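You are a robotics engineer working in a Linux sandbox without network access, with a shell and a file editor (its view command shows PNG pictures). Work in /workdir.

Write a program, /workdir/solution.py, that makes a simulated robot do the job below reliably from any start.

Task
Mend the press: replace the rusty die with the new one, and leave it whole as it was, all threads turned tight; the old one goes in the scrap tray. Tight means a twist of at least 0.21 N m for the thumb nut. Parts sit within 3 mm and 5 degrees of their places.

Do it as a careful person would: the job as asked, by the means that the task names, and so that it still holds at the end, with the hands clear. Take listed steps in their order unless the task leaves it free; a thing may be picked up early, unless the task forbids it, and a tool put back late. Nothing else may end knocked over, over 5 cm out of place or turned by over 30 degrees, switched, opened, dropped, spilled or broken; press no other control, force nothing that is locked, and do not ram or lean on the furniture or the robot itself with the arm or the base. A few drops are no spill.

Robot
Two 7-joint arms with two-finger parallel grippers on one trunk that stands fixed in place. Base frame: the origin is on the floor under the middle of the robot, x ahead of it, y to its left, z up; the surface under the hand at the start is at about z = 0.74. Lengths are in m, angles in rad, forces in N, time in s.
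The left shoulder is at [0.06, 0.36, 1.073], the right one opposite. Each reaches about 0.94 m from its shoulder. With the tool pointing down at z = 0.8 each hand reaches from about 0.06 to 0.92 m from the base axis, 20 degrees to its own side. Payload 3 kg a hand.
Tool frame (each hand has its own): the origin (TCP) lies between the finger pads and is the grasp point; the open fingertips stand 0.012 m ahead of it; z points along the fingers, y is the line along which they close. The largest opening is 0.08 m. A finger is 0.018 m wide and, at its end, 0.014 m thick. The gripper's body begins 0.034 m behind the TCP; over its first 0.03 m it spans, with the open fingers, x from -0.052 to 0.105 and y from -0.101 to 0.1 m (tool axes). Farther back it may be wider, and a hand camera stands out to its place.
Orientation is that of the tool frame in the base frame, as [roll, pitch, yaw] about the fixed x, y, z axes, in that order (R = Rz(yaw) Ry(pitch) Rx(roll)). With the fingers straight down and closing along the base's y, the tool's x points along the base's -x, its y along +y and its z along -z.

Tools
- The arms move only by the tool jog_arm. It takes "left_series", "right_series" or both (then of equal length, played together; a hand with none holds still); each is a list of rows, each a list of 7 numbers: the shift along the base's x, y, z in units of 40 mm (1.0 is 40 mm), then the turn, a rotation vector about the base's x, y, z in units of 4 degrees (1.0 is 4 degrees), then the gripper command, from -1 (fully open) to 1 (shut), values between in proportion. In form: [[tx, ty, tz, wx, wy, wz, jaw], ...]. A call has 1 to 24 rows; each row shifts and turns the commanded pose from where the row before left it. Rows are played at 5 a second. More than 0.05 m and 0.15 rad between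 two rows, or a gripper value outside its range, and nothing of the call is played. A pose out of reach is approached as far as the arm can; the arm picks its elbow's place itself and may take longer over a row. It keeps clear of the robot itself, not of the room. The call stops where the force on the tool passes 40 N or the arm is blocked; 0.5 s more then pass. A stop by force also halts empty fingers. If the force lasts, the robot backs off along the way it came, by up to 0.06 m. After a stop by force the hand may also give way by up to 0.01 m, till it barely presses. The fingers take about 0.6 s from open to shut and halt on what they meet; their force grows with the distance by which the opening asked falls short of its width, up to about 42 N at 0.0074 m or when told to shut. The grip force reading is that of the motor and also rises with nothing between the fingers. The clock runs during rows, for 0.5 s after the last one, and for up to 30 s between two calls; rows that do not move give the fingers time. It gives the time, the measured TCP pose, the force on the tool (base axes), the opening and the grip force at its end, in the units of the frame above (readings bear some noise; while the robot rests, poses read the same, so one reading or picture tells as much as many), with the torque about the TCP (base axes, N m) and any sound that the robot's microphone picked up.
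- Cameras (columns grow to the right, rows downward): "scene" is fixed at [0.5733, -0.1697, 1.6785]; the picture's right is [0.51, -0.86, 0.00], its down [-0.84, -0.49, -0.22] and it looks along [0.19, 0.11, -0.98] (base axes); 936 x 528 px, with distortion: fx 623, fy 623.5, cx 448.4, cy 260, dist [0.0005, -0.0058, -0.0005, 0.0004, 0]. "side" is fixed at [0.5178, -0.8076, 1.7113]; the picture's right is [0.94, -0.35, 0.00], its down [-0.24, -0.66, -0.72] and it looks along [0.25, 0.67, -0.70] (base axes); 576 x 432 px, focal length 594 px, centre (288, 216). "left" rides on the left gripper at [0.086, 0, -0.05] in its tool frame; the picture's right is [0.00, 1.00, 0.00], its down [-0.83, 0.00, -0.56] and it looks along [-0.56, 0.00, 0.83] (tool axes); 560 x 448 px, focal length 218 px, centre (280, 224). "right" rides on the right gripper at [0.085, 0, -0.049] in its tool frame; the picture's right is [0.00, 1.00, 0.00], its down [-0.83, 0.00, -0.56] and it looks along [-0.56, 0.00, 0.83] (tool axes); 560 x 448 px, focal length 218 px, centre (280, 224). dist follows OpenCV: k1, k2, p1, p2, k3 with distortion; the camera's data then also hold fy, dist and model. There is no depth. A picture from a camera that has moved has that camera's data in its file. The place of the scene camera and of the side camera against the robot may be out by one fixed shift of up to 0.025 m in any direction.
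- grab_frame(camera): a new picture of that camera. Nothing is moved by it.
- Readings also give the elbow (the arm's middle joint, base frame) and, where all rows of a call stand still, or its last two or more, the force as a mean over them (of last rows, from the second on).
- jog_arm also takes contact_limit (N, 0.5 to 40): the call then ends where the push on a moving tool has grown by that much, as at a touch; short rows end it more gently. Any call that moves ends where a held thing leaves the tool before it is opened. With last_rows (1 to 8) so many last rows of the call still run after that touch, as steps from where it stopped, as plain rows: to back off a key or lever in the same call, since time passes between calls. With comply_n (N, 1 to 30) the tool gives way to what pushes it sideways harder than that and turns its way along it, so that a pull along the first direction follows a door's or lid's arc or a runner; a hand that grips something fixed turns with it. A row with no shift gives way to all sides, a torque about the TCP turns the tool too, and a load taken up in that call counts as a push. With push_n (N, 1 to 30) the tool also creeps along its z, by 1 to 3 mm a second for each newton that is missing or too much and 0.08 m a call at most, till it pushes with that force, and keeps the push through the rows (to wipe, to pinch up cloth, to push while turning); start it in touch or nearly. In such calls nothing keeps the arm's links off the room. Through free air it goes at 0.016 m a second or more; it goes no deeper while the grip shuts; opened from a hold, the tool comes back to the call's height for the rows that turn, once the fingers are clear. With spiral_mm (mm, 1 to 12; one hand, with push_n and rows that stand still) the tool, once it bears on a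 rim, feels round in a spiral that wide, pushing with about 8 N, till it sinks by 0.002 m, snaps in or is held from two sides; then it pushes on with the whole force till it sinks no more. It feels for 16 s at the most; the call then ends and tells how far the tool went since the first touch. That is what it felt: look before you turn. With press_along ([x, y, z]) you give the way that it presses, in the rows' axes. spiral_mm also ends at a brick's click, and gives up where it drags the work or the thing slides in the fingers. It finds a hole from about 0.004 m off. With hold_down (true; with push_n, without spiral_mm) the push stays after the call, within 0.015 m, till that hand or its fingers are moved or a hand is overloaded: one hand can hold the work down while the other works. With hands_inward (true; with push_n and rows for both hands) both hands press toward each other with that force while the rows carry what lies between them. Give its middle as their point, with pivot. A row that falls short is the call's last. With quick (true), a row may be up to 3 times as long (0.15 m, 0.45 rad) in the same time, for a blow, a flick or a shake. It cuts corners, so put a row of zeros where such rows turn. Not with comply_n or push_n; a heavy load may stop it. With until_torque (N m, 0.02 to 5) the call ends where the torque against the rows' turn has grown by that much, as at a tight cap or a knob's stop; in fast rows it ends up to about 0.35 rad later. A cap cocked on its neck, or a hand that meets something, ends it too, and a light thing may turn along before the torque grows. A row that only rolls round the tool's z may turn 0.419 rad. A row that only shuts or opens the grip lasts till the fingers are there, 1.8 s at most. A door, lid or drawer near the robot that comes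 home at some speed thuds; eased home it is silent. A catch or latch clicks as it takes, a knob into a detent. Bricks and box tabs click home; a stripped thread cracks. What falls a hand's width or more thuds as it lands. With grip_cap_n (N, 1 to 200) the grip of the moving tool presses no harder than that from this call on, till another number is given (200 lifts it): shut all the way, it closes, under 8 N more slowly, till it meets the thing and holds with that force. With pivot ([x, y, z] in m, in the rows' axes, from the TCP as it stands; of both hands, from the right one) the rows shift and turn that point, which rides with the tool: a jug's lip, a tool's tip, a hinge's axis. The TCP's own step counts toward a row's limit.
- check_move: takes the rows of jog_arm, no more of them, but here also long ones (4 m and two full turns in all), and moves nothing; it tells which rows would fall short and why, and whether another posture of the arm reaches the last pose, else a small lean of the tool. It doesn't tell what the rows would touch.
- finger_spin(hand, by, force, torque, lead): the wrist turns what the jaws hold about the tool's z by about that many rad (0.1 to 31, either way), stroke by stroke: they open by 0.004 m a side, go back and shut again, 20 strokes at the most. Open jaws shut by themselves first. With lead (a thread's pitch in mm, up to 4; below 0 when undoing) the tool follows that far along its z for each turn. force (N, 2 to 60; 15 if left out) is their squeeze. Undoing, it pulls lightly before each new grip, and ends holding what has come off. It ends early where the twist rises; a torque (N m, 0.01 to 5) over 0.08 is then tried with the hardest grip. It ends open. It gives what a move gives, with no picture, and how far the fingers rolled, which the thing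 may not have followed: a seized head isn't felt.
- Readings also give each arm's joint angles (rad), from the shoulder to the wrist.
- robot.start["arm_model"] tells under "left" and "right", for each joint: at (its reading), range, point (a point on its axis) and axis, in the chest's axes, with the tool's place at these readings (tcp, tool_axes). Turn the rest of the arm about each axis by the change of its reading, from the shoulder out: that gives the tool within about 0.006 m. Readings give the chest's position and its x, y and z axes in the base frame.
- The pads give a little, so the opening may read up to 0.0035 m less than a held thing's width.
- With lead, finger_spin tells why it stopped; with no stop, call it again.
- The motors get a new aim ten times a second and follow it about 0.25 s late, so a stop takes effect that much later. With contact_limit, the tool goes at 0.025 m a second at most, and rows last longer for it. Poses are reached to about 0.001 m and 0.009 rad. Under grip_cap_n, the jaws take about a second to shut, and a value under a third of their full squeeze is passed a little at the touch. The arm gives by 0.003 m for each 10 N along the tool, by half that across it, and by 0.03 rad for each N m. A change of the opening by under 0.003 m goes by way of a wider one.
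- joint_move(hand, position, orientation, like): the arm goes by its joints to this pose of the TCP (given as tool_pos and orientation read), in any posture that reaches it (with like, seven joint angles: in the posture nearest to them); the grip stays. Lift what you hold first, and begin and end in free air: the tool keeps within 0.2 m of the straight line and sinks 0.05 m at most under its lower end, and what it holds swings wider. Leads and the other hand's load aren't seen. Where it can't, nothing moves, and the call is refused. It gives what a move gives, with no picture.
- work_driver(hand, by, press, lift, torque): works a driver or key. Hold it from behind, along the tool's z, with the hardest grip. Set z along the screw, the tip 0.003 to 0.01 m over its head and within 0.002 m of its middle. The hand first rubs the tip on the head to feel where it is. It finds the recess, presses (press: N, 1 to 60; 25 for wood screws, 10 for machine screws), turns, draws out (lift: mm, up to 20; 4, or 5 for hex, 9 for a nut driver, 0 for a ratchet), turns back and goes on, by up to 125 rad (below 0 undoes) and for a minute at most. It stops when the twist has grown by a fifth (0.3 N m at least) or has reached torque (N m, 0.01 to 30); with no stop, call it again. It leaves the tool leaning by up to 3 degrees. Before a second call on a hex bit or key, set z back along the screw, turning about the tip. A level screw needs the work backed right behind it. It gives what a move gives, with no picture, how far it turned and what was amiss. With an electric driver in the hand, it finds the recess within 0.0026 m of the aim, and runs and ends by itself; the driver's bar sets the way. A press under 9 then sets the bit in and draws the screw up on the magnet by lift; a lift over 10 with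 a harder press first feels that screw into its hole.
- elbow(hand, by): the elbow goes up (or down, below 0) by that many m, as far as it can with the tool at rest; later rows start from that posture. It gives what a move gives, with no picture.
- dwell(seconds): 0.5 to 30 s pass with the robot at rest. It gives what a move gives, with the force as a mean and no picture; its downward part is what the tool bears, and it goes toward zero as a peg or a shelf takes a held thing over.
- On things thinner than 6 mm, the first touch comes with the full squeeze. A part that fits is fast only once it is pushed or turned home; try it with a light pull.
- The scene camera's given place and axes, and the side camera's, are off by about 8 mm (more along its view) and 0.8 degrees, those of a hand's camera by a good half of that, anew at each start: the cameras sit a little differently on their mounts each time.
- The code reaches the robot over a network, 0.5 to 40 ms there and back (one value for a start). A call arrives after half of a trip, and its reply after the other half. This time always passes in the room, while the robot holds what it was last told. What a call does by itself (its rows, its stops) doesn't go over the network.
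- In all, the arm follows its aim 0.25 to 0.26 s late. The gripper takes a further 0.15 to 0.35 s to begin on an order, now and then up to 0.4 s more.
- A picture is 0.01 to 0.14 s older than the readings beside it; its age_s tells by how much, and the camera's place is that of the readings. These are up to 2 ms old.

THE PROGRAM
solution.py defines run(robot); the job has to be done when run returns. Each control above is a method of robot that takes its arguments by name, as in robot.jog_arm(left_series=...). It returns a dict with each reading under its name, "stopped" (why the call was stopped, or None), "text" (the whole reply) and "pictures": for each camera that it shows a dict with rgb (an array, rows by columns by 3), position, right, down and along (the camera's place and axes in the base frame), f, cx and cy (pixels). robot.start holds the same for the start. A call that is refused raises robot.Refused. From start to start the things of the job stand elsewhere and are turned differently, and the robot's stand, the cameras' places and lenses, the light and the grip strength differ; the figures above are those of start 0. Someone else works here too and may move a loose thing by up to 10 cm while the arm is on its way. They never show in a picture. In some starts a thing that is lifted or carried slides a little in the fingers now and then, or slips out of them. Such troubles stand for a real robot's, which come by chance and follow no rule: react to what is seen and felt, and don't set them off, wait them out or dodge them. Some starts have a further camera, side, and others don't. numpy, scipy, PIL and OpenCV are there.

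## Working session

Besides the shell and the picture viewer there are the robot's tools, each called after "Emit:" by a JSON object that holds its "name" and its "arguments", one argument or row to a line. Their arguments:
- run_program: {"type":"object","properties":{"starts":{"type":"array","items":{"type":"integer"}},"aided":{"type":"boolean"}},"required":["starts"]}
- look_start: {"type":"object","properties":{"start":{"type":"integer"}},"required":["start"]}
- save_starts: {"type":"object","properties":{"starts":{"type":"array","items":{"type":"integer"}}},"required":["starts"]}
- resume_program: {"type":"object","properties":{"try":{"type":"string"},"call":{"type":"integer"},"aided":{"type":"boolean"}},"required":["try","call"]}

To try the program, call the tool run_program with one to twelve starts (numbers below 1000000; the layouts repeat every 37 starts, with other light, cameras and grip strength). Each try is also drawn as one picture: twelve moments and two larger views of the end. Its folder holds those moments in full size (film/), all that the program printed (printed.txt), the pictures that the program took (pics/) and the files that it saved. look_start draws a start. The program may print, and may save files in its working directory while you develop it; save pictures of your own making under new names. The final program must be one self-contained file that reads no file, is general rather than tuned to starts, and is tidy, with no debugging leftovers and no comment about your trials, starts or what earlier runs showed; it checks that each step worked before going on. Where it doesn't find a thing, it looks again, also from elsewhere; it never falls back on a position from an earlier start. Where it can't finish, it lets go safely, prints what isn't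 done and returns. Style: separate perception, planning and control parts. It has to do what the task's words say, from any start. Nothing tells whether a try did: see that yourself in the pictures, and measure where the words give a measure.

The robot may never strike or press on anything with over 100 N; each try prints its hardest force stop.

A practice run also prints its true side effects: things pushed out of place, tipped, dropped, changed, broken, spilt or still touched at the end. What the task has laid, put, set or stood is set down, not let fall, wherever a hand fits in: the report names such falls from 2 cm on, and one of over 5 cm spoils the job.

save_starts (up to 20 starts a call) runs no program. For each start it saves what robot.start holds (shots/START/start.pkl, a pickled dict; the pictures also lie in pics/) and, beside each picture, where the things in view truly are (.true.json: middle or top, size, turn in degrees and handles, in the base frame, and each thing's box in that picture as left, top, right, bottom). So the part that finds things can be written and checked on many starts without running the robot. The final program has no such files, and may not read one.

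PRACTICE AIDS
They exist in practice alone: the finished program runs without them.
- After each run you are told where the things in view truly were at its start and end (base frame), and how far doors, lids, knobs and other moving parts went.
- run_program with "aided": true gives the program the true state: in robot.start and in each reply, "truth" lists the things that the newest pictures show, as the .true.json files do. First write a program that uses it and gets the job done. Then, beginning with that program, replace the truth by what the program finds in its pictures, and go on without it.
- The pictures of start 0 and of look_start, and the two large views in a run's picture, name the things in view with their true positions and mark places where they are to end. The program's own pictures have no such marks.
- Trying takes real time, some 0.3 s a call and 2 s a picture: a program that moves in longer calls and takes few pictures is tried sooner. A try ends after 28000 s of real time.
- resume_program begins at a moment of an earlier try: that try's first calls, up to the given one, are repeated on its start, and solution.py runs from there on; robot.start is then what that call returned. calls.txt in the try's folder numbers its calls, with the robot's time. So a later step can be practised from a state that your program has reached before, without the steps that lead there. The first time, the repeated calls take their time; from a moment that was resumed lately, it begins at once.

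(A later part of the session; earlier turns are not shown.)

```bash
cd /workdir && cat dev/evalq.py; cat dev/hook.py; cat build.sh; cat dev/ed.py; ls runs/052_start247 | head -50
```

```text
from util import *
import multiprocessing as mp, os
cv2.setNumThreads(1)
def truth_of(q,near):
    n=q['part'].name; n={'bridge':'punch bridge'}.get(n,'thumb nut' if 'nut' in n else n)
    c=[x for x in q['truth'] if x['name']==n]
    return min(c,key=lambda x:np.linalg.norm(np.array(x['centre'])-near)) if c else None
def one(f):
    q=load_query(f); part=q['part']; vs=q['views']; t=time.time()
    if f.endswith('rec.pkl'):
        r=recognise(part,vs,q['others'],q['surface'],q['places'].astype(float),[Pose(*s) for s in q['seats']],min(q['count'],2)); near=q['places'].mean(0)
    elif f.endswith('held.pkl'):
        held=Pose(*q['held']); m=find_held(part,vs[0],held); r=[Match(vs[0].hand.pose@m.pose,m.score)]; near=r[0].pose.p
    else:
        vs[0].cover(q['others']); r=[rated(part.shape,refine(part.shape,Pose(*q['pose']),vs,ON_A_PLANE),vs)]; near=r[0].pose.p
    s='%-28s %-9s %d'%(f[5:-4].replace('_start','/'),part.name[-9:],len(vs))
    if not r: x=truth_of(q,near); return s+' NONE true %s'%(x and (x['centre'],x['tilt']),)
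    m=r[0]; mid=m.pose.outward((part.shape.low+part.shape.high)/2); x=truth_of(q,mid)
    if x is None: return s+' %.2f NOTRUTH %s'%(m.score,mid)
    e=(mid-x['centre'])*1000; bad=np.linalg.norm(e)>3.5 or abs(m.pose.tilt-x['tilt'])>5
    return s+' %.2f/%.2f err %s tilt %.0f/%s %s %.1fs %s'%(m.score,m.rival,e.round(1),m.pose.tilt,x['tilt'],[round(float(k.score),2) for k in r[1:]] or '',time.time()-t,'BAD' if bad else '')
if __name__=='__main__':
    with mp.Pool(2) as p:
        for s in p.imap(one,sys.argv[1:]): print(s,flush=True)


# ---------------------------------------------------------------- development logging (not shipped)
import time as _time, pickle as _pickle, traceback as _tb, os as _os
np.set_printoptions(precision=4, suppress=True, linewidth=170)
_S = dict(n=0, truth={}, body=None, dump=0, all=[])
_LOG = open('log.txt', 'w', buffering=1)
def _log(*a):
    b = _S['body']; print('[%d %.0fs]' % (_S['n'], b.readings['t'] if b else 0), *a, file=_LOG)
_print = print
def print(*a, **k):
    _print(*a, **k)
    if 'file' not in k: _log('PRINT', *a)
def _note(r):
    t = r.get('truth')
    if t is not None and r.get('pictures'):
        _S['all'] = t['things'] if isinstance(t, dict) else t
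class _Proxy:
    def __init__(s, r): s._r = r; s.start = r.start; s.Refused = r.Refused; _note(r.start)
    def __getattr__(s, name):
        def call(**k):
            r = getattr(s._r, name)(**k); _S['n'] += 1; _note(r)
            ex = [l for l in r['text'].split('\n') if l and not l.startswith(('left_', 'right_', 'chest', 't:', 'right joints', 'left joints'))]
            if name != 'grab_frame':
                side = 'left' if 'left_series' in k else k.get('hand', 'right')
                opts = {a: b for a, b in k.items() if 'series' not in a}
                _print('[%d %.1f]' % (_S['n'], r['t']), name, side[0], len(k.get(side + '_series', [])), opts or '', r[side + '_tool_pos'], r[side + '_ft_force'], r[side + '_ft_torque'], r[side + '_opening'], r[side + '_finger_force'], 'q', ' '.join('%.1f' % q for q in r[side + '_joint angles']), ' | '.join(ex)[:330], file=_CALLS)
                if (r['stopped'] and 'contact_limit' not in k and 'until_torque' not in k) or any(w in r['text'] for w in ('out of reach', 'thud', 'crack', 'left the')): _log('  NOTE', name, opts, ' | '.join(ex)[:260])
            return r
        return call
_CALLS = open('moves.txt', 'w', buffering=1)
def _err(thing, pose):
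    name = {'bridge': 'punch bridge'}.get(thing.name, 'thumb nut' if 'nut' in thing.name else thing.name)
    c = [x for x in _S['all'] if x['name'] == name]
    if pose is None: return 'none'
    mid = pose.outward((thing.shape.low + thing.shape.high) / 2)
    s = '%s yaw %.1f tilt %.1f' % (mid, pose.yaw, pose.tilt)
    if not c: return s
    x = min(c, key=lambda x: np.linalg.norm(mid - x['centre']))
    return s + ' ERR %s yaw %.1f (true tilt %s)' % (((mid - x['centre']) * 1000).round(1), wrapped(pose.yaw - x['yaw'] - 90, 180) if 'nut' not in name else 0, x['tilt'])
def _wrap(owner, name, show, dump=False):
    space = globals() if owner is None else None
    f = space[name] if space else getattr(owner, name)
    def g(*a, **k):
        t = _time.time(); r = f(*a, **k)
        _log(name, show(r, *a, **k), '(%.1fs)' % (_time.time() - t) if _time.time() - t > 0.5 and owner is None else '')
        return r
    if space: space[name] = g
    else: setattr(owner, name, g)
_vi = View.__init__
def _view_init(s, picture, mount, hand=None):
    _vi(s, picture, mount, hand); s.n = _S['n']
    rec = dict(n=s.n, mount=(mount.own.p, mount.own.R, mount.carrier), hand=None if hand is None else (hand.pose.p, hand.pose.R, hand.shape.solids[3].low[1] * 2), truth=_S['all'])
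    _pickle.dump(rec, open('v%04d.pkl' % s.n, 'wb'))
View.__init__ = _view_init
def _dump(kind, part, views, others, **extra):
    _S['dump'] += 1
    _pickle.dump(dict(kind=kind, part=part.name, views=[(v.n, v.eye.p, v.eye.R) for v in views], others=[(t.name, t.pose.p, t.pose.R) for t in others], truth=_S['all'], **extra), open('q%04d_%s.pkl' % (_S['n'], kind), 'wb'))
    return ''
_wrap(None, 'recognise', lambda r, part, views, others, surface, places, seats=(), count=1: _dump('rec', part, views, others, level=surface.level, places=places.astype('f4'), seats=[(s.p, s.R) for s in seats], count=count) + '%s %s ' % (part.name, [v.n for v in views]) + ' ; '.join('%.2f/%.2f %s' % (m.score, m.rival, _err(part, m.pose)) for m in r))
_wrap(None, 'find_held', lambda r, part, view, held: _dump('held', part, [view], [], held=(held.p, held.R)) + '%s %.2f d %s ang %.1f %s' % (part.name, r.score, ((r.pose.p - held.p) * 1000).round(1), part.gap(r.pose, held)[1], _err(part, view.hand.pose @ r.pose)))
_wrap(None, 'calibrate', lambda r, sightings, press: 'n %d press %s yaw %.2f misfit %.2f ' % (len(sightings), r[0].p, r[0].yaw, r[2]) + ' '.join('%s %s %s %s' % (c, (m.own.p * 1000).round(1), Rotation.from_matrix(m.own.R).as_rotvec(True).round(1), (m.carrier * 1000).round(1)) for c, m in r[1].items()))
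_wrap(None, 'find_level', lambda r, shape, views, places, *a, **k: '%s %s n %d %.2f %s %.1f' % ({WHOLE_PRESS: 'press', TRAY: 'tray', BLOCK: 'block'}[shape], [v.n for v in views], len(places), r.score, r.pose.p, r.pose.yaw))
_wrap(None, 'best_any_grasp', lambda r, part, reaches, obstacles, tried: None if r is None else '%s %s w %.3f att %s room %.4f spare %.3f' % (part.name, r.reach.side, r.grip.width, r.reach.attitude(part.pose @ r.tool).round(), r.room(part.pose, obstacles), r.reach.spare(part.pose @ r.tool)))
_wrap(None, 'dragging', lambda r, part, *a: None if r is None else '%s %s %s att %s by %s' % (part.name, r[0].side, r[1].p, r[0].attitude(r[1]).round(), r[2].p - r[1].p))
_wrap(None, 'best_placing', lambda r, part, held, tools, reach, *a: None if r is None else '%s %s att %s tilt %.0f yaw %.0f' % (part.name, r.p, Reach('left').attitude(r).round(), (r @ held).tilt, (r @ held).yaw))
_cf = Lookout.confirm
def _confirm(s, arm, part):
    global rated
    _ag, before = rated, part.pose
    def ag(shape, pose, views):
        m = _ag(shape, pose, views); d, a = part.gap(pose, before)
        _dump('confirm', part, views, s.bench.things(part), pose=(before.p, before.R), level=s.bench.level)
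        _log('confirm', part.name, '%.2f gap %.1f mm %.1f deg' % (m.score, d * 1000, a), _err(part, pose)); return m
    rated = ag
    try: return _cf(s, arm, part)
    finally: rated = _ag
Lookout.confirm = _confirm
_ach = Job.achieve
def _achieve(s, stage):
    _log('=====', getattr(stage, 'func', stage).__name__, [a.name for a in getattr(stage, 'args', [])], 'real %.0f' % (_time.time() - _S['t0']))
    _pickle.dump(_state(s), open('state%04d.pkl' % _S['n'], 'wb'))
    return _ach(s, stage)
Job.achieve = _achieve
def _state(job):
    b = job.bench
    return dict(mounts={c: (m.own.p, m.own.R, m.carrier) for c, m in job.crew.body.mounts.items()}, level=b.level, surface=None if b.surface is None else b.surface.__dict__,
                things={t.name: (t.pose.p, t.pose.R, getattr(t, 'sure', None)) for t in b.things()}, asked={k: a.asked for k, a in job.crew.arms.items()})
def _restore(job, st):
    b = job.bench; b.level = st['level']; job.crew.body.mounts.update({c: Mount(Pose(*m[:2]), *m[2:]) for c, m in st['mounts'].items()})
    b.surface = Surface.__new__(Surface); b.surface.__dict__.update(st['surface']); b.surface.level = b.level; b.surface.__dict__.setdefault('plain', b.surface.open); b.surface.__dict__.setdefault('inland', ndimage.distance_transform_edt(np.cumsum(b.surface.open, 0) > 0) * 0.005 + 0.015)
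    for t in [b.press, b.tray, b.block, *b.nuts, b.bridge, b.rusty_die, b.new_die]:
        if t.name in st['things']: p, R, t.sure = st['things'][t.name]; t.pose = Pose(p, R)
    for k, a in job.crew.arms.items(): a.asked = st['asked'][k]
def run(robot):
    _S['t0'] = _time.time()
    job = Job(_Proxy(robot)); _S['body'] = job.crew.body
    if RESUME: _restore(job, _pickle.load(open(RESUME, 'rb')))
    if STAGES:
        job.undone = [job.undone[i] for i in STAGES]
    try: (EXPERIMENT or Job.run)(job)
    except Exception: _log(_tb.format_exc()); _print(_tb.format_exc()[-700:])
    _log('END real %.0f' % (_time.time() - _S['t0']))
RESUME = STAGES = EXPERIMENT = None
STRESS = 0; ONLY = None
_play, _take = Arm.play, Arm.take
_D = dict(rng=None, left=None, done=[])
def _stress_take(s, part, grip, pose):
    _take(s, part, grip, pose)
    if _D['rng'] is None: _D['rng'] = np.random.default_rng(int(abs(s.tool.p[0]) * 1e7))
    _D['left'] = int(_D['rng'].integers(3, 14)) if _D['rng'].random() < STRESS and (ONLY in part.name if ONLY else part.name not in _D['done']) and len(_D['done']) < (4 if ONLY else 3) else None
def _stress_play(s, rows, **options):
    if s.part and _D['left'] is not None and not options:
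        k = _D['left']
        if k < len(rows) - 3:
            _D['left'] = None; _D['done'].append(s.part.name); _log('STRESS drop', s.part.name)
            rows = rows[:k + 3]; wide = 1 - (s.width + 0.02) / 0.04
            rows = [r[:6] + [wide] if i >= k else r for i, r in enumerate(rows)] + [[0.0] * 6 + [wide], s.row(), s.row(), s.row(), s.row(), s.row()]
        else: _D['left'] = max(0, k - len(rows))
    return _play(s, rows, **options)
Arm.play, Arm.take = _stress_play, _stress_take
#!/bin/bash
# build.sh final | dev [extra python lines]
cd /workdir
cat src/[a-f]_*.py > dev/lib.py
if [ "$1" = final ]; then cp dev/lib.py solution.py; else cat dev/lib.py dev/hook.py > solution.py; echo "$2" >> solution.py; fi
python3 -m py_compile solution.py && wc -l dev/lib.py
import sys
def sub(f,a,b,n=1):
    f='/workdir/'+f; s=open(f).read()
    assert s.count(a)>=1, 'NOT FOUND in %s: %s'%(f,a[:70])
    assert n==0 or s.count(a)==n, 'COUNT %d in %s: %s'%(s.count(a),f,a[:70])
    open(f,'w').write(s.replace(a,b))
def between(f,a,b,new):
    """replace from the start of a up to (not including) b"""
    f='/workdir/'+f; s=open(f).read(); i=s.index(a); j=s.index(b,i+1) if b else len(s)
    open(f,'w').write(s[:i]+new+s[j:])
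A,B,C,D,E,F=('src/'+n+'.py' for n in ('a_geometry','b_vision','c_search','d_planning','e_control','f_job'))
H='dev/hook.py'
calls.txt
film
film.png
log.txt
moves.txt
pics
printed.txt
q0026_rec.pkl
q0081_rec.pkl
q0090_rec.pkl
q0094_rec.pkl
q0100_rec.pkl
q0110_rec.pkl
q0116_rec.pkl
q0122_rec.pkl
q0128_rec.pkl
q0176_held.pkl
q0197_rec.pkl
q0205_held.pkl
q0218_held.pkl
q0225_confirm.pkl
q0234_held.pkl
q0239_confirm.pkl
q0243_rec.pkl
q0245_confirm.pkl
q0257_rec.pkl
q0260_confirm.pkl
q0270_held.pkl
q0276_confirm.pkl
q0285_rec.pkl
q0287_confirm.pkl
q0296_rec.pkl
q0298_confirm.pkl
q0304_held.pkl
q0310_confirm.pkl
q0318_held.pkl
q0324_confirm.pkl
q0332_held.pkl
q0340_confirm.pkl
q0342_confirm.pkl
q0353_held.pkl
q0361_confirm.pkl
q0366_rec.pkl
q0372_rec.pkl
q0378_rec.pkl
q0383_rec.pkl
q0389_rec.pkl
q0395_rec.pkl
q0400_rec.pkl
q0405_rec.pkl
```

```bash
cd /workdir && grep -v '^\[[0-9 s]*\] find_level' runs/052_start247/log.txt | cut -c1-230 | sed -n 1,70p; python3 dev/evalq.py runs/052_start247/q0081_rec.pkl runs/052_start247/q0090_rec.pkl runs/052_start247/q0094_rec.pkl
```

```text
[0 0s] ===== survey [] real 0
[26 52s] calibrate n 11 press [ 0.7679 -0.0151  0.7402] yaw -0.01 misfit 0.16 left [-1.6  1.2 -2.7] [ 0.2 -0.4  0.2] [-1.  -0.2  0.4] right [ 1.6 -0.3  0.3] [ 0.1 -0.4  0.2] [ 1.   0.2 -0.4] scene [-2.2 -4.6 15.7] [0.2 0.1 0.9] [ 
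[26 52s] calibrate n 11 press [ 0.7679 -0.0151  0.7402] yaw -0.01 misfit 0.16 left [-1.6  1.2 -2.6] [ 0.2 -0.4  0.2] [-1.  -0.2  0.4] right [ 1.6 -0.3  0.3] [ 0.1 -0.4  0.2] [ 1.   0.2 -0.4] scene [-2.3 -4.6 15.8] [0.2 0.1 0.9] [ 
[26 52s] calibrate n 11 press [ 0.7679 -0.0151  0.7402] yaw -0.01 misfit 0.16 left [-1.6  1.2 -2.6] [ 0.2 -0.4  0.2] [-1.  -0.2  0.4] right [ 1.6 -0.3  0.3] [ 0.1 -0.4  0.2] [ 1.   0.2 -0.4] scene [-2.3 -4.6 15.8] [0.2 0.1 0.9] [ 
[26 52s] recognise new die [3, 6, 8] 0.59/0.50 [0.8512 0.02   0.7537] yaw -0.8 tilt 0.0 ERR [ 0.2 -0.   0.7] yaw 1.2 (true tilt 0) ; 0.34/0.31 [0.7859 0.1718 0.7572] yaw -89.7 tilt 90.0 ERR [-65.1 151.8   4.2] yaw -87.7 (true tilt
[26 52s] ===== take_off ['right thumb nut'] real 164
[74 164s] best_placing right thumb nut [ 0.698  -0.18    0.7557] att [   0.   -0. -173.] tilt 0 yaw -83 
[74 164s] STRESS drop right thumb nut
[75 168s] PRINT Trouble: the right thumb nut slipped out of the fingers.
[81 176s] recognise right thumb nut [79, 81] 0.25/0.20 [ 0.7701 -0.0222  0.8152] yaw -137.5 tilt 180.0 ERR [  2.1 -65.2   0.2] yaw 0.0 (true tilt 0) (3.5s)
[90 199s] recognise right thumb nut [84, 87, 89] 0.38/0.36 [0.9765 0.1312 0.755 ] yaw -4.8 tilt 90.0 ERR [208.5  88.2 -60. ] yaw 0.0 (true tilt 0) ; 0.32/0.30 [ 0.9955 -0.4705  0.755 ] yaw -83.7 tilt 90.0 ERR [ 234.5 -383.5  -64. 
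[94 212s] recognise right thumb nut [92, 94] 0.29/0.26 [0.9741 0.1359 0.755 ] yaw -170.9 tilt 90.0 ERR [206.1  92.9 -60. ] yaw 0.0 (true tilt 0) (3.3s)
[100 219s] recognise right thumb nut [96, 98, 100] 0.31/0.28 [0.8492 0.0528 0.7554] yaw 178.0 tilt 134.9 ERR [ 81.2   9.8 -59.6] yaw 0.0 (true tilt 0) (4.4s)
[110 234s] recognise right thumb nut [102, 104, 106, 108, 110] 0.21/0.19 [0.8527 0.0509 0.755 ] yaw 166.6 tilt 90.0 ERR [ 84.7   7.9 -60. ] yaw 0.0 (true tilt 0) (6.9s)
[116 252s] recognise right thumb nut [114, 116] 0.37/0.34 [ 1.0264 -0.4799  0.7472] yaw -3.7 tilt 0.0 ERR [ 265.4 -392.9  -71.8] yaw 0.0 (true tilt 39) (3.3s)
[122 258s] recognise right thumb nut [118, 120, 122] 0.38/0.36 [ 1.022  -0.4969  0.7472] yaw -10.3 tilt 0.0 ERR [ 261.  -409.9  -71.8] yaw 0.0 (true tilt 39) (4.3s)
[128 266s] recognise right thumb nut [124, 126, 128] 0.38/0.37 [ 1.0223 -0.4933  0.7472] yaw -14.9 tilt 0.0 ERR [ 261.3 -406.3  -71.8] yaw 0.0 (true tilt 39) (4.0s)
[128 266s] ===== take_off ['left thumb nut'] real 306
[174 361s] best_placing left thumb nut [0.7079 0.1499 0.7557] att [ 0. -0. 70.] tilt 0 yaw 160 (0.7s)
[176 363s] find_held left thumb nut 0.58 d [-3.2 -1.   0.5] ang 0.3 [0.7095 0.153  0.7767] yaw 160.3 tilt 0.5 ERR [0.5 1.  0.7] yaw 0.0 (true tilt 0) (0.9s)
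[176 363s] best_placing left thumb nut [0.7058 0.1473 0.7561] att [-0.  0. 70.] tilt 0 yaw 160 (0.6s)
[181 370s] ===== set_aside ['bridge'] real 373
[190 387s] best_placing bridge [ 0.7079 -0.2397  0.7779] att [ 0. -0. 90.] tilt 0 yaw 0 
[190 387s] STRESS drop bridge
[191 392s] PRINT Trouble: the bridge slipped out of the fingers.
[197 400s] recognise bridge [195, 197] 0.75/0.20 [ 0.7685 -0.0155  0.8081] yaw -0.0 tilt 0.0 ERR [0.5 0.5 1.1] yaw -0.0 (true tilt 0) (89.3s)
[203 430s] best_placing bridge [ 0.7079 -0.2394  0.7784] att [-0. -0. 90.] tilt 0 yaw 0 
[205 434s] find_held bridge 0.55 d [0.  1.  0.4] ang 0.0 [ 0.7055 -0.2408  0.8016] yaw 0.1 tilt 0.0 ERR [-0.5  0.2  0.6] yaw 0.1 (true tilt 0) (1.2s)
[209 439s] ===== set_aside ['right thumb nut'] real 500
[209 439s] ===== set_aside ['left thumb nut'] real 500
[209 439s] ===== scrap [] real 500
[216 449s] best_placing None 
[216 449s] best_placing None 
[216 449s] best_placing rusty die [ 0.6779 -0.0242  0.7668] att [ 1.  0. 90.] tilt 0 yaw 0 
[218 451s] find_held rusty die 0.57 d [ 0.   1.  -0.8] ang 0.0 [ 0.676  -0.0193  0.785 ] yaw -0.0 tilt 0.3 ERR [-0.   0.7  1. ] yaw -0.0 (true tilt 1) 
[225 465s] confirm rusty die 0.58 gap 0.7 mm 0.1 deg [ 0.6785 -0.0217  0.7537] yaw -0.1 tilt 0.0 ERR [0.5 0.3 0.7] yaw -0.1 (true tilt 0)
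[231 472s] best_placing rusty die [0.8272 0.2582 0.7701] att [ -0.   0. -90.] tilt 0 yaw -0 
[234 476s] find_held rusty die 0.52 d [ 0.   0.9 -0. ] ang 0.0 [0.8281 0.2539 0.7891] yaw -0.1 tilt 0.0 ERR [ 0.1 -0.1  1.1] yaw -0.1 (true tilt 0) 
[239 482s] confirm rusty die 0.53 gap 0.5 mm 0.4 deg [0.8289 0.255  0.7577] yaw 0.3 tilt 0.0 ERR [-0.1  0.   0.7] yaw 0.3 (true tilt 0)
[239 482s] ===== put_back ['new die'] real 525
[243 489s] recognise new die [241, 243] 0.57/0.39 [0.8506 0.0203 0.7537] yaw -1.5 tilt 0.0 ERR [-0.4  0.3  0.7] yaw 0.5 (true tilt 0) (21.5s)
[243 489s] best_any_grasp new die left w 0.040 att [  -1.  -25. -167.] room 0.0011 spare 0.005 (2.1s)
[245 497s] confirm new die 0.50 gap 0.7 mm 0.1 deg [0.8503 0.0197 0.7537] yaw -1.4 tilt 0.0 ERR [-0.7 -0.3  0.7] yaw 0.6 (true tilt 0)
[250 504s] best_placing new die [0.6728 0.0225 0.7677] att [ -11.  -22. -206.] tilt 0 yaw -26 
[250 504s] STRESS drop new die
[251 509s] PRINT Trouble: the new die slipped out of the fingers.
[257 517s] recognise new die [255, 257] 0.66/0.45 [0.8128 0.0121 0.7657] yaw 6.5 tilt 0.0 ERR [-0.2  0.1  0.7] yaw -0.5 (true tilt 0) (12.3s)
[257 517s] best_any_grasp new die right w 0.040 att [13. -8.  8.] room 0.0031 spare 0.001 (7.2s)
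[260 536s] confirm new die 0.58 gap 0.6 mm 0.2 deg [0.8134 0.0119 0.7657] yaw 6.3 tilt 0.0 ERR [ 0.4 -0.1  0.7] yaw -0.7 (true tilt 0)
[268 544s] best_placing new die [ 0.7662 -0.3802  0.7678] att [  1. -10.   7.] tilt 0 yaw 7 
[270 549s] find_held new die 0.38 d [ 0.  -0.4  0.1] ang 0.0 [ 0.7686 -0.3812  0.7829] yaw 7.4 tilt 0.3 ERR [-0.4  0.8 -0.1] yaw 0.4 (true tilt 6) 
[276 557s] confirm new die 0.66 gap 1.4 mm 0.5 deg [ 0.7687 -0.3783  0.7537] yaw 6.5 tilt 0.0 ERR [-0.3 -0.3  0.7] yaw 0.5 (true tilt 0)
[280 561s] PRINT Trouble: the hand met something on its way to a grasp.
[285 566s] recognise new die [283, 285] 0.57/0.36 [ 0.7687 -0.378   0.7537] yaw 6.6 tilt 0.0 ERR [-0.3  0.   0.7] yaw 0.6 (true tilt 0) (4.7s)
[285 566s] best_any_grasp new die right w 0.026 att [  0.   0. -83.] room 0.0258 spare 0.085 
[287 575s] confirm new die 0.63 gap 0.2 mm 0.4 deg [ 0.7685 -0.3781  0.7537] yaw 6.2 tilt 0.0 ERR [-0.5 -0.1  0.7] yaw 0.2 (true tilt 0)
[291 579s] PRINT Trouble: the hand met something on its way to a grasp.
[296 585s] recognise new die [294, 296] 0.58/0.39 [ 0.7685 -0.3782  0.7537] yaw 6.4 tilt 0.0 ERR [-0.5 -0.2  0.7] yaw 0.4 (true tilt 0) (4.0s)
[296 585s] best_any_grasp new die right w 0.040 att [0. 0. 6.] room 0.0253 spare 0.085 
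[298 591s] confirm new die 0.64 gap 0.6 mm 0.5 deg [ 0.7692 -0.3781  0.7537] yaw 5.9 tilt 0.0 ERR [ 0.2 -0.1  0.7] yaw -0.1 (true tilt 0)
[302 597s] best_placing new die [ 0.7672 -0.3801  0.7658] att [ 0. -0.  6.] tilt 0 yaw 6 
[304 598s] find_held new die 0.61 d [ 0.   0.2 -0.2] ang 0.0 [ 0.767  -0.3806  0.7841] yaw 5.5 tilt 0.1 ERR [-0.   0.4  1.1] yaw -0.5 (true tilt 0) 
[308 603s] best_any_grasp new die right w 0.040 att [0. 0. 6.] room 0.0258 spare 0.085 
[310 605s] confirm new die 0.67 gap 1.2 mm 0.2 deg [ 0.7697 -0.3792  0.7537] yaw 5.5 tilt 0.0 ERR [0.7 0.8 0.7] yaw -0.5 (true tilt 0)
[316 614s] best_placing new die [ 0.7076 -0.41    0.7663] att [ 0. -0.  5.] tilt 0 yaw 5 
[318 616s] find_held new die 0.65 d [ 0.   0.4 -0.3] ang 0.0 [ 0.7064 -0.4125  0.7835] yaw 5.2 tilt 0.1 ERR [0.4 0.5 0.5] yaw 0.2 (true tilt 0) 
[324 624s] confirm new die 0.60 gap 0.4 mm 0.5 deg [ 0.7079 -0.4074  0.7537] yaw 5.7 tilt 0.0 ERR [-0.1  0.6  0.7] yaw 0.7 (true tilt 0)
[332 637s] find_held new die 0.60 d [ 0.   1.2 -0.7] ang 0.1 [ 0.7667 -0.0183  0.8366] yaw 179.8 tilt 0.3 ERR [-0.3 -0.3  0.6] yaw -0.2 (true tilt 1) 
[340 650s] confirm new die 0.60 gap 0.5 mm 0.5 deg [ 0.7681 -0.0155  0.7657] yaw 0.5 tilt 0.0 ERR [ 0.1 -0.5  0.7] yaw 0.5 (true tilt 0)
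[340 650s] ===== put_back ['bridge'] real 666
052/247/q0081_rec            thumb nut 2 0.25/0.24 err [-14.9 -32.8 -53. ] tilt 89/39  3.3s BAD
052/247/q0090_rec            thumb nut 3 0.38/0.36 err [208.5  88.2 -60. ] tilt 90/0 [0.32] 6.0s BAD
052/247/q0094_rec            thumb nut 2 0.29/0.26 err [206.1  92.9 -60. ] tilt 90/0  2.9s BAD
```

```bash
cd /workdir && cat src/d_planning.py
```

```text
# ======================================================================================== planning

ROUGH_LEVEL = 0.74
HAND_CAMERA = Pose((0.085, 0, -0.05), turn('y', -34) @ turn('z', 90))
FINGER_GAP = 0.012          # by how much the fingers stand wider than a part when they pass it


class Bench:
    """What is known of the bench and the things on it."""

    def __init__(self):
        self.press, self.tray = Thing('press', BARE_PRESS), Thing('scrap tray', TRAY)
        self.block = Thing('kitting block', BLOCK)
        self.nuts, self.bridge, self.rusty_die, self.new_die = new_parts()
        self.level, self.surface = ROUGH_LEVEL, None

    def things(self, *without):
        every = [self.press, self.tray, self.block, *self.nuts, self.bridge, self.rusty_die, self.new_die]
        return [thing for thing in every if thing.pose is not None and thing not in without]

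    def seat(self, part):
        return self.press.pose @ part.seat

    def engaged(self, part):
        """Whether a part sits in or on its place in the press, all the way home or not."""
        seat = self.seat(part)
        return (np.linalg.norm((part.pose.p - seat.p)[:2]) < 0.005 and -0.005 < self.height(part) < 0.02
                and part.gap(part.pose, seat)[1] < 15)

    def height(self, part):
        """How high a part is over its seat."""
        return part.pose.p[2] - self.seat(part).p[2]

    def seated(self, part):
        distance, angle = part.gap(part.pose, self.seat(part))
        return part.sure and distance < 0.0025 and angle < (6 if part.shape is NUT else 3)

    def in_tray(self, part):
        return part.sure and TRAY_INSIDE.distance(self.tray.pose.inward(part.pose.p)) < 0

    def below_bridge(self, nut):
        return nut.sure and self.height(nut) < -0.03

    def clear_of_press(self, part):
        """Whether a part lies neither on the press nor behind it."""
        x, y, _ = self.press.pose.inward(part.pose.outward(part.shape.surface(0.006))).T
        return part.sure and np.all((x < -0.052) | (np.abs(y) > 0.102))

    def obstacles(self, *without):
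        clouds = [thing.pose.outward(thing.shape.surface(0.004)) for thing in self.things(*without)]
        return Obstacles(np.vstack([*clouds, self.surface.clutter if self.surface else np.zeros((0, 3))]), self.level)


TRAY_INSIDE = Box(about(0.045), about(0.07), (0, 0.032))


def lowest_tip(tool, opening):
    return tool.outward(grid(about(0.009), about(opening / 2 + 0.014), [0.012]))[:, 2].min()


class Obstacles:
    """Points on everything that a hand or a carried part must not touch, and the height of the bench."""
    FAR = 0.03

    def __init__(self, points, level):
        self.points, self.level = points[points[:, 2] > level + 0.003], level

    def gap(self, solids, pose, floor=True):
        """The least distance, up to FAR, between these solids in a pose and the obstacles."""
        low, high = np.min([s.low for s in solids], 0), np.max([s.high for s in solids], 0)
        local = pose.inward(self.points)
        local = local[((local > low - self.FAR) & (local < high + self.FAR)).all(1)]
        gap = min([self.FAR] + [solid.distance(local).min() for solid in solids if len(local)])
        if floor:
            lowest = min(np.minimum(s.low * pose.R[2], s.high * pose.R[2]).sum() for s in solids)
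            gap = min(gap, pose.p[2] + lowest - self.level)
        return gap

    def hand_gap(self, tool, opening):
        """The room round the hand; the fingertips, which work close to the bench, only have to miss that."""
        solids = hand_shape(round(opening * 1000)).solids
        if lowest_tip(tool, opening) < self.level + 0.001:
            return -1.0
        return min(self.gap(solids[:6], tool, floor=False), self.gap(solids[6:], tool) - 0.002)


class Reach:
    """Where one arm can put its tool, and how the tool gets from one pose to another within the wrist's range."""
    UPPER_ARM, FOREARM, SHOULDER_TO_WRIST, WRIST_BEHIND, WRIST_ASIDE = 0.327, 0.393, 0.714, 0.207, 0.088
    FOREARM_SKEW, MOST_BACKBEND, HALF_ROLL = 12, 25, 142

    def __init__(self, side):
        self.side, self.sign = side, 1 if side == 'left' else -1
        self.shoulder = np.array([0.06, 0.36 * self.sign, 1.073])
        self.home = Pose((0.62, 0.6 * self.sign, 0.99), DOWNWARD)

    def spare(self, tool):
        """How much farther the arm could stretch."""
        way = tool.p - self.WRIST_BEHIND * tool.R[:, 2] - self.shoulder
        along = way @ tool.R[:, 2]
        return self.SHOULDER_TO_WRIST - np.hypot(along, np.sqrt(way @ way - along ** 2) - self.WRIST_ASIDE)

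    def backbend(self, tool):
        """How far the wrist has to bend outward from the line of the forearm, with the elbow up."""
        way = tool.p - self.WRIST_BEHIND * tool.R[:, 2] - self.shoulder
        distance = np.linalg.norm(way[:2])
        lean = np.arctan2(tool.R[:2, 2] @ way[:2] / distance, -tool.R[2, 2])
        far, low = distance - self.WRIST_ASIDE * np.cos(lean), self.WRIST_ASIDE * np.sin(lean) - way[2]
        span = np.hypot(far, low)
        steeper = np.arccos(min(1.0, (self.FOREARM ** 2 + span ** 2 - self.UPPER_ARM ** 2) / (2 * self.FOREARM * span)))
        return np.degrees(lean + steeper - np.arctan2(far, low)) + self.FOREARM_SKEW

    def middle_yaw(self, place):
        """The tool's yaw with the wrist in the middle of its range."""
        way = place - self.shoulder
        return np.degrees(np.arctan2(way[1], way[0])) - 45 * self.sign

    def attitude(self, tool):
        """The tool's lean, as a level rotation vector, and its yaw, counted within the wrist's range."""
        lean = least_turn(-UP, tool.R[:, 2])
        middle = self.middle_yaw(tool.p)
        yaw = middle + wrapped(Pose(R=lean.T @ tool.R @ DOWNWARD).yaw - middle)
        return np.r_[Rotation.from_matrix(lean).as_rotvec(degrees=True)[:2], yaw]

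    def allows(self, tool):
        return (self.spare(tool) > 0 and self.backbend(tool) < self.MOST_BACKBEND
                and abs(self.attitude(tool)[2] - self.middle_yaw(tool.p)) < self.HALF_ROLL)

    def between(self, start, goal, step, angle):
        """Poses along the way, the goal included, at most a step and an angle apart."""
        a, b = self.attitude(start), self.attitude(goal)
        count = int(max(np.linalg.norm(goal.p - start.p) / step, np.linalg.norm(b - a) / angle)) + 1
        poses = []
        for share in np.arange(1, count + 1) / count:
            x, y, yaw = a + share * (b - a)
            lean = Rotation.from_rotvec([x, y, 0], degrees=True).as_matrix()
            poses.append(Pose(start.p + share * (goal.p - start.p), lean @ turn('z', yaw) @ DOWNWARD))
        return poses

    def effort(self, start, goal):
        """Roughly the seconds that the way takes."""
        return max(np.linalg.norm(goal.p - start.p) / 0.15,
                   np.linalg.norm(self.attitude(goal) - self.attitude(start)) / 40)


def tool_at(place, yaw, pitch=0.0):
    """A tool pose; with a pitch above 0 the camera is on the low side."""
    return Pose(place, turn('z', yaw) @ DOWNWARD @ turn('y', -pitch))


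def route(reach, start, goal, obstacles, opening, load=None):
    """Poses along a way that is no higher than the hand and its load (shape, pose) need to stay clear."""
    jaw_space = [Box(about(0.009), about(opening / 2), (-0.034, 0.012))]

    def clear(tool):
        if load is None:
            return obstacles.hand_gap(tool, opening) > 0.015 and obstacles.gap(jaw_space, tool) > 0.015
        return obstacles.hand_gap(tool, opening) > 0.008 and obstacles.gap(load[0].solids, tool @ load[1]) > 0.01

    lowest = obstacles.level + 0.055 + (0 if load is None else load[1].p[2] - load[0].low[2] - 0.012)
    first, last = (end.raised(max(0, lowest - end.p[2])) for end in (start, goal))
    way = [first] + reach.between(first, last, 0.025 if load else 0.035, 8)
    lifts = np.arange(0, 0.2, 0.01)
    needs = ndimage.maximum_filter1d([next((lift for lift in lifts if clear(tool.raised(lift))), lifts[-1])
                                      for tool in way], 3)
    needs = np.minimum(np.maximum.accumulate(needs), np.maximum.accumulate(needs[::-1])[::-1])
    return [tool.raised(need) for tool, need in zip(way, needs)] + [goal]


def viewpoint(target, distance, yaw, pitch):
    """The tool pose from which the hand's camera has the target in the middle of its picture."""
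    R = tool_at(target, yaw, pitch).R
    return Pose(target - R @ HAND_CAMERA.outward(UP * distance), R)


def viewpoints(reach, start, target, count, distances, pitches, obstacles, blockers=()):
    """Tool poses that show a target from well-spread directions, close by, and in an order that is quick to visit."""
    options = []
    for yaw, pitch in itertools.product(reach.middle_yaw(target) + np.arange(-135, 136, 15), pitches):
        for distance in distances:
            tool = viewpoint(target, distance, yaw, pitch)
            if reach.allows(tool) and obstacles.hand_gap(tool, 0.08) > 0.015:
                sight = np.linspace(target, tool.outward(HAND_CAMERA.p), 40)[5:]
                hidden = any(thing.distance(sight) < 0.008 for thing in blockers)
                options.append((tool, 6 * distance + hidden))
                break
    chosen = []
    while options and len(chosen) < count:
        def cost(option):
            tool, penalty = option
            spread = min([np.linalg.norm(tool.R - other.R) + np.linalg.norm(tool.R[:, 2] - other.R[:, 2])
                          for other in chosen], default=0)
            return penalty + 0.08 * reach.effort([start, *chosen][-1], tool) - min(spread, 0.55 * count + 0.4)
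        best = min(options, key=cost)
        options.remove(best)
        chosen.append(best[0])
    tours = (chosen, *(sorted(chosen, key=lambda tool: way * reach.attitude(tool)[2]) for way in (1, -1)))
    return min(tours, key=lambda tour: sum(map(reach.effort, [start] + tour, tour)))


@dataclass
class Grasp:
    """Which arm takes a part by which grip, with the tool's pose given in the part's frame."""
    reach: Reach
    grip: Grip
    tool: Pose

    @property
    def opening(self):
        return self.grip.width + FINGER_GAP

    def way_in(self, pose):
        """The direction from the grasp back to where the fingers come from."""
        across = (pose.R @ self.tool.R)[:, 1]
        way = UP - across * across[2]
        return way / np.linalg.norm(way)

    def room(self, pose, obstacles, step=0.017):
        """The least room round the hand on its way in."""
        tool = pose @ self.tool
        if not self.reach.allows(tool):
            return -1.0
        room = obstacles.hand_gap(tool, self.opening)
        for back in spaced(0, 0.05, step)[1:] if room > 0 else ():
            room = min(room, obstacles.hand_gap(tool.shifted(self.way_in(pose) * back), self.opening))
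        return room


def square_grasps(part, reach):
    """The grasps from straight above with which the part is taken out of the press and put into it."""
    grasps = []
    for grip in part.grips[:-1]:
        for across in (grip.across, -grip.across):
            R = np.column_stack([np.cross(across, -UP), across, -UP])
            toward_camera = 0.004 if part.shape is DIE else 0.0      # keeps the back of the hand off the stud
            grasps.append(Grasp(reach, grip, Pose(UP * (grip.height + grip.back) + R[:, 0] * toward_camera, R)))
    return grasps


def square_options(part, pose, reach, bench):
    """The square grasps that are possible with a part upright in this pose, each with the room that it has.
    The bridge is only taken so that it can go back the same way round."""
    obstacles = bench.obstacles(part)
    options = [(grasp, grasp.room(pose, obstacles)) for grasp in square_grasps(part, reach)
               if pose.tilt <= 5 and (part is not bench.bridge or reach.allows(bench.seat(part) @ grasp.tool))]
    return [(grasp, room) for grasp, room in options if room > 0.002]


def best_square_grasp(part, reach, start, bench):
    """The square grasp of a part with the most room and the least turning, if there is one."""
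    return max(square_options(part, part.pose, reach, bench), default=(None,),
               key=lambda option: min(option[1], 0.015) - 0.002 * reach.effort(start, part.pose @ option[0].tool))[0]


def square_room(part, pose, reach, bench):
    """The room that a square grasp is sure to have, even if the part comes to stand a little askew of this pose."""
    least = np.inf
    for askew in (0,) if part.shape is NUT else (0, -0.12, 0.12):
        options = square_options(part, pose.nudged([0, 0, 0, 0, 0, askew]), reach, bench)
        if not options:
            return 0.0
        least = min(least, max(room for _, room in options))
    return least


PITCH_RANGE = (-45, 20)     # how far the tool can pitch close to the bench


def any_grasps(part, reaches):
    """All grasps of a part as it lies, with a cost that grows with their lean, their skew and the tilt they leave."""
    options = []
    for rank, grip in enumerate(part.grips):
        level = part.pose.R @ grip.across
        if abs(level[2]) > 0.6:
            continue
        for across, pitch, twist, roll in itertools.product((level, -level), range(-50, 31, 5), (0, -15, 15),
                                                            (0, -12, 12, -22, 22)):
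            side = np.cross(across, -UP) / np.linalg.norm(np.cross(across, UP))
            square = np.column_stack([side, across, np.cross(side, across)]) @ turn('y', -pitch)
            up = square.T @ part.like(part.pose, square @ DOWNWARD).R[:, 2]
            righting = np.degrees(np.arctan2(-up[0], -up[2]))
            left = 180 if grip.across[2] else abs(righting - np.clip(righting, *PITCH_RANGE))
            R = square @ turn('x', roll) @ turn('z', twist)
            cost = (0.3 * abs(pitch) + 1.2 * abs(twist) + 1.5 * abs(roll) + 1.5 * left
                    + (2.5 * max(0, left - 100) if part.shape is NUT else 4 * rank))
            for share, aside in ((1, 0), (0.5, 0), (1.2, 0), (1, 0.006), (1, -0.006)):
                place = part.pose.outward(UP * grip.height) - R[:, 2] * grip.back * share + R[:, 0] * aside
                options += [(cost + 10 * abs(1 - share) + 2000 * abs(aside), reach, grip, Pose(place, R))
                            for reach in reaches]
    return sorted(options, key=lambda option: option[0])


def was_tried(tool, tried):
    return any(np.linalg.norm(tool.R - other.R) < 0.35 and np.linalg.norm(tool.p - other.p) < 0.01 for other in tried)


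def best_any_grasp(part, reaches, obstacles, tried):
    """The cheapest grasp that has room and differs from those tried in vain; the first arm is preferred."""
    best, lowest = None, np.inf
    own = Obstacles(part.pose.outward(part.shape.surface(0.003)), -1.0)
    for cost, reach, grip, tool in any_grasps(part, reaches):
        if cost >= lowest:
            break
        if reach.spare(tool) < 0 or was_tried(tool, tried):
            continue
        grasp = Grasp(reach, grip, part.pose.inverse() @ tool)
        room = grasp.room(part.pose, obstacles)
        cost += 1500 * max(0, 0.015 - room) + 500 * max(0, 0.01 - reach.spare(tool)) + 3 * reaches.index(reach)
        if room > 0.001 and cost < lowest:
            leeway = grasp.room(part.pose, own, 0.003)
            cost += 7000 * max(0, 0.0045 - leeway)
            if leeway > 0.0005 and cost < lowest:
                best, lowest = grasp, cost
    return best


def free_spots(part, bench, reaches, aim, avoided):
    """Places on the bare bench for a part, within reach of all these arms. Those come first that are roomy, far
    from the bench's edge and close to the aim."""
    places = grid(bench.press.pose.p[0] + np.arange(-0.17, 0.05, 0.01), np.arange(-0.55, 0.55, 0.01), [bench.level])
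    half = part.shape.high[:2]
    footprint = places[:, None] + np.outer(spaced(-1, 1, 0.5) * (half[1] - half[0]), bench.press.pose.R[:, 1])
    taken = np.vstack([bench.obstacles(part).points, *avoided])[:, :2]
    room = np.minimum(cKDTree(taken).query(footprint[..., :2])[0], bench.surface.room_at(footprint)).min(1) - half[0]
    spare = np.array([min(reach.spare(Pose(place, DOWNWARD)) for reach in reaches) for place in places])
    merits = (2 - np.linalg.norm(places[:, :2] - aim[:2], axis=1) + 6 * np.minimum(room, 0.05)
              + 8 * np.minimum(bench.surface.inland_at(places), 0.155))
    return peaks(places, merits * (room > 0.02) * (spare > 0.015), 10)


def placings(part, held, reach, start, spots, obstacles, opening, most_tilt):
    """The tool poses that stand the held part on one of the spots, those first that leave it most upright."""
    up = part.like(held, DOWNWARD).R[:, 2]
    righting = np.degrees(np.arctan2(-up[0], -up[2])) if abs(up[1]) < 0.7 else 0.0
    pitches = [righting] * bool(abs(righting) < 50) + list(range(-52, 31, 4))
    own_yaw = reach.attitude(start)[2] - wrapped((start @ held).yaw, 180) * (part.shape is BRIDGE)
    options = [(3 * abs(wrapped(pitch - righting)) + 0.1 * abs(yaw) * (1 + 4 * (part.shape is BRIDGE)) + 3 * rank,
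                spot, own_yaw + yaw, pitch) for rank, spot in enumerate(spots) for yaw in range(-180, 180, 20)
               for pitch in pitches if abs(wrapped(pitch - righting)) < most_tilt]
    for _, spot, yaw, pitch in sorted(options, key=lambda option: option[0]):
        R = tool_at(spot, yaw, pitch).R @ held.R
        pose = Pose(spot - UP * (part.shape.surface(0.003) @ R[2]).min(), R)
        tool = pose @ held.inverse()
        short = max(0.0, spot[2] + 0.0012 - lowest_tip(tool, opening))      # the fingertips may come down first
        tool = tool.raised(short)
        if (short < 0.008 and reach.allows(tool) and obstacles.hand_gap(tool, opening) > 0.005
                and obstacles.gap(part.shape.solids, pose.raised(0.008), floor=False) > 0.006):
            yield tool


def standing(part, pose, level):
    """The pose in which a part that is let go nearly upright comes to stand."""
    return Pose(np.r_[pose.p[:2], level - part.shape.low[2]], turn('z', pose.yaw))


def best_placing(part, held, tools, next_reach, bench):
    """The first of these tool poses that leaves the next arm ample room for a square grasp, else the roomiest."""
    first = next(tools, None)
    if first is None or next_reach is None or (first @ held).tilt > 40:
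        return first
    best, most = first, 0.0
    for tool in itertools.chain([first], itertools.islice(tools, 150)):
        if (tool @ held).tilt < (first @ held).tilt + 10:
            room = square_room(part, standing(part, tool @ held, bench.level), next_reach, bench)
            if room > 0.005:
                return tool
            if room > most:
                best, most = tool, room
    return best


def touches(part, reach):
    """Tool poses that set the shut fingertips on top of a part, those near its middle and with little lean first."""
    pose = part.pose
    sky = pose.p + grid(*[spaced(-0.03, 0.03, 0.003)] * 2, [1.0])
    spans = [solid.span(pose.inward(sky), -UP @ pose.R + 1e-9, 0.002) for solid in part.shape.solids]
    depths = np.min([np.where(enter < leave, enter - 0.002, 9.0) for enter, leave in spans], 0)
    tops = sorted((sky - np.outer(depths, UP))[depths < 9], key=lambda top: np.linalg.norm((top - pose.p)[:2]))
    outward = reach.middle_yaw(pose.p) + 45 * reach.sign
    angles = grid((0, 12, 25, 30, 35, 41, 47), (180, 90, -90, 0), (0, 10, -10, 25, -25, 40, -40))
    attitudes = [turn('z', outward + swing) @ turn('y', -lean) @ turn('z', yaw) @ DOWNWARD
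                 for lean, yaw, swing in angles]
    for top, R in itertools.product(tops, attitudes):
        corners = grid(about(0.009), about(0.014), [0.012]) @ R.T
        yield Pose(top - corners[corners[:, 2] < corners[:, 2].min() + 0.001].mean(0), R)


def dragging(part, reaches, obstacles, tried):
    """An arm, and the tool poses between which its shut fingertips drag a part nearer by and into more room."""
    shape, pose = part.shape, part.pose
    nearest_first = sorted(reaches, key=lambda reach: np.linalg.norm(pose.p - reach.shoulder))
    own = Obstacles(pose.outward(shape.surface(0.002)), -1.0)
    for reach, start in ((reach, start) for reach in nearest_first for start in touches(part, reach)):
        if (not reach.allows(start) or was_tried(start, tried)
                or any(obstacles.hand_gap(start.raised(lift), 0) < 0.001 for lift in spaced(0, 0.05, 0.01))
                or own.hand_gap(start.raised(0.005), 0) < 0.001):
            continue
        gains = []
        for shift in (turn('z', yaw)[0] * length for yaw in range(0, 360, 20) for length in (0.02, 0.04)):
            gaps = [obstacles.gap(shape.solids, pose.shifted(shift * share), floor=False) for share in (0, 0.2, 0.5, 1)]
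            end = start.shifted(shift)
            if min(gaps) > min(gaps[0], 0.003) - 0.001 and reach.allows(end) and obstacles.hand_gap(end, 0) > 0.002:
                gains.append((gaps[-1] + 0.5 * min(reach.spare(Pose(end.p, DOWNWARD)), 0.03), end))
        if gains:
            return reach, start, max(gains, key=lambda gain: gain[0])[1]
    return None
```

```bash
cd /workdir && cp -r src dev/src_v3 && cat dev/util.py && ls runs/*/q*_rec.pkl | wc -l && nproc && grep -n "def peaks" -A14 src/a_geometry.py && grep -n "def sees" -A12 src/b_vision.py && grep -n "_MATCH" src/b_vision.py
```

```text
import json,glob,pickle,time,cv2,numpy as np,sys
sys.path.insert(0,'/workdir/dev')
np.set_printoptions(precision=4,suppress=True,linewidth=170)
def pic(f):
    j=json.load(open(f[:-4]+'.json')); j['rgb']=cv2.imread(f)[...,::-1]; return j
def draw(view,items,scale=2,crop=None,label=''):
    im=np.clip(view.rgb[...,::-1],0,255).astype(np.uint8); im=cv2.resize(im,None,fx=scale,fy=scale,interpolation=cv2.INTER_CUBIC)
    cols=[(0,0,255),(255,0,0),(0,200,0),(255,0,255),(0,255,255),(255,255,0)]
    cen=None
    for k,(shape,pose) in enumerate(items):
        px=view.outline(shape,pose,True)[1]
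        if cen is None: cen=(view.project(pose.outward((shape.low+shape.high)/2))[0]*scale).astype(int)
        for p in px: cv2.circle(im,(int(((p[0]+.5)*scale-.5)*16),int(((p[1]+.5)*scale-.5)*16)),16,cols[k%6],-1,cv2.LINE_AA,4)
    if crop:
        im=cv2.copyMakeBorder(im,crop,crop,crop,crop,0); cen=np.clip(cen,0,np.array(im.shape[1::-1])-2*crop); im=im[cen[1]+crop//2:cen[1]+crop//2+crop,cen[0]+crop//2:cen[0]+crop//2+crop].copy()
    cv2.putText(im,label,(4,16),0,0.5,(0,255,255),2)
    return im
def sheet(ims,cols,out='/workdir/view/g.png'):
    ims=list(ims); h=max(i.shape[0] for i in ims); w=max(i.shape[1] for i in ims)
    ims=[cv2.copyMakeBorder(i,0,h-i.shape[0],0,w-i.shape[1],0) for i in ims]
    while len(ims)%cols: ims.append(np.zeros_like(ims[0]))
    cv2.imwrite(out,np.vstack([np.hstack(ims[i:i+cols]) for i in range(0,len(ims),cols)]))
import lib
from lib import *
def load_view(run,n,eye=None):
    vs=sorted(glob.glob(f'{run}/v[0-9]*.pkl')); fs=sorted((f for f in glob.glob(f'{run}/pics/*.png') if not f.split('/')[-1].startswith('000_')),key=lambda f:int(f.split('/')[-1].split('_')[0]))
    f=fs[vs.index(f'{run}/v{n:04d}.pkl')-len(vs)]; r=pickle.load(open(f'{run}/v{n:04d}.pkl','rb'))
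    hand=None if r['hand'] is None else Thing('hand',hand_shape(round(r['hand'][2]*1000)),Pose(*r['hand'][:2]))
    v=View(pic(f),Mount(Pose(*r['mount'][:2]),*r['mount'][2:]),hand); v.n=n; v.truth=r['truth']; v.cam=f.split('_')[-1][:-4]
    if eye is not None: v.eye=eye; v.cover([])
    return v
def things_by_name():
    b=Bench(); return {t.name:t for t in [b.press,b.tray,b.block,*b.nuts,b.bridge,b.rusty_die,b.new_die]}
def load_query(f):
    q=pickle.load(open(f,'rb')); run=f.rsplit('/',1)[0]; T=things_by_name()
    q['views']=[load_view(run,n,Pose(p,R)) for n,p,R in q['views']]; q['part']=T[q['part']]
    for n,p,R in q['others']: T[n].pose=Pose(p,R)
    q['others']=[T[n] for n,_,_ in q['others']]
    if q['kind']=='rec':
        st=pickle.load(open(sorted(glob.glob(run+'/state*.pkl'))[-1],'rb')); S=q['surface']=Surface.__new__(Surface); S.__dict__.update(st['surface'])
        if not hasattr(S,'level'): S.level=st['level']; S.plain=ndimage.binary_erosion(S.open,iterations=4); S.open=ndimage.binary_erosion(S.open,iterations=1)
    return q
def true_pose(truth,name,shape,near=None):
    name={'bridge':'punch bridge'}.get(name,'thumb nut' if 'nut' in name else name)
    c=[x for x in truth if x['name']==name]
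    if not c: return None
    x=min(c,key=lambda x:0 if near is None else np.linalg.norm(np.array(x['centre'])-near))
    p=Pose(np.array(x['centre'])-(shape.low+shape.high)/2,turn('z',x['yaw']+90)); p.true_tilt=x['tilt']; return p
1498
2
59:def peaks(places, scores, count, taken=()):
60-    """The places taken and so many more with the highest scores, all well apart."""
61-    picks = list(taken)
62-    for _ in range(count):
63-        free = np.all([np.linalg.norm(places - pick, axis=1) > 0.025 for pick in picks] + [scores > 0.05], 0)
64-        picks += [places[free][scores[free].argmax()]] if free.any() else []
65-    return picks
66-
67-
68-class Pose:
69-    """A rigid placement: position p and rotation matrix R."""
70-
71-    def __init__(self, p=(0.0, 0.0, 0.0), R=np.eye(3)):
72-        self.p, self.R = np.array(p, float), np.array(R, float)
73-
96:    def sees(self, points, slack=0.003):
97-        pixels, depth = self.project(points)
98-        return (depth > 0.02) & (depth < self.depth[self.cells(pixels)] + slack)
99-
100-    def outline(self, shape, pose, ribbed=False):
101-        """The visible edge points of a shape: in space, in the picture, and their normals there."""
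102-        lines = shape.edges(pose.inward(self.eye.p), ribbed)
103-        lines = lines[self.sees(pose.outward(lines[:, :3]))]
104-        points = pose.outward(lines[:, :3])
105-        pixels = self.project(points)[0]
106-        along = self.project(points + lines[:, 3:] @ pose.R.T * 1e-4)[0] - pixels
107-        return points, pixels, along[:, ::-1] * [-1, 1] / np.linalg.norm(along, axis=1, keepdims=True)
108-
5:GOOD_MATCH, FAIR_MATCH, POOR_MATCH = 0.43, 0.33, 0.26
```

```bash
cd /workdir && for r in 045 046 047 048 049 050 051 052; do echo $r $(ls -d runs/${r}_* 2>/dev/null | wc -l) $(ls runs/${r}_*/q*_rec.pkl 2>/dev/null | wc -l); done; ls runs | cut -c1-3 | sort | uniq -c | tr '\n' ' '; ls dev
```

```text
045 12 131
046 12 0
047 2 5
048 12 0
049 12 0
050 12 0
051 1 2
052 12 130
      1 003       1 004       1 005       1 006       1 007       1 008       1 009       1 010       1 011       1 012       3 013       2 014       1 015       1 016       1 017       2 018       6 019      12 020       2 021       1 022       1 023       1 024      12 025      12 026       4 027       1 028      12 029       1 030       1 031      12 032       1 033      12 034      12 035      12 036       1 038       1 039      12 040       1 041      12 042       1 043       1 044      12 045      12 046       2 047      12 048      12 049      12 050       1 051      12 052 base.py
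dims.py
e1.py
e10.py
e11.py
e12.py
e13.py
e2.py
e3.py
e4.py
e5.py
e6.py
e7.py
e8.py
e9.py
ed.py
evalq.py
exp_place.py
final_v1.py
final_v2.py
fitdims.py
grid.py
hook.py
lg.sh
lib.py
lib_035.py
lib_before_wb.py
lib_old.py
lib_v2.py
m1004.png
m1016.png
m1025.png
m1036.png
m1042.png
m247.png
mont.py
mv.sh
src_v3
sum.sh
summ.py
t1.py
t10.py
t11.py
t12.py
t13.py
t14.py
t15.py
t16.py
t17.py
t2.py
t20.py
t21.py
t22.py
t23.py
t24.py
t25.py
t26.py
t27.py
t28.py
t29.py
t3.py
t4.py
t40.py
t41.py
t42.py
t43.py
t44.py
t5.py
t50.py
t51.py
t52.py
t53.py
t6.py
t7.py
t8.py
t9.py
util.py
x_show.py
```

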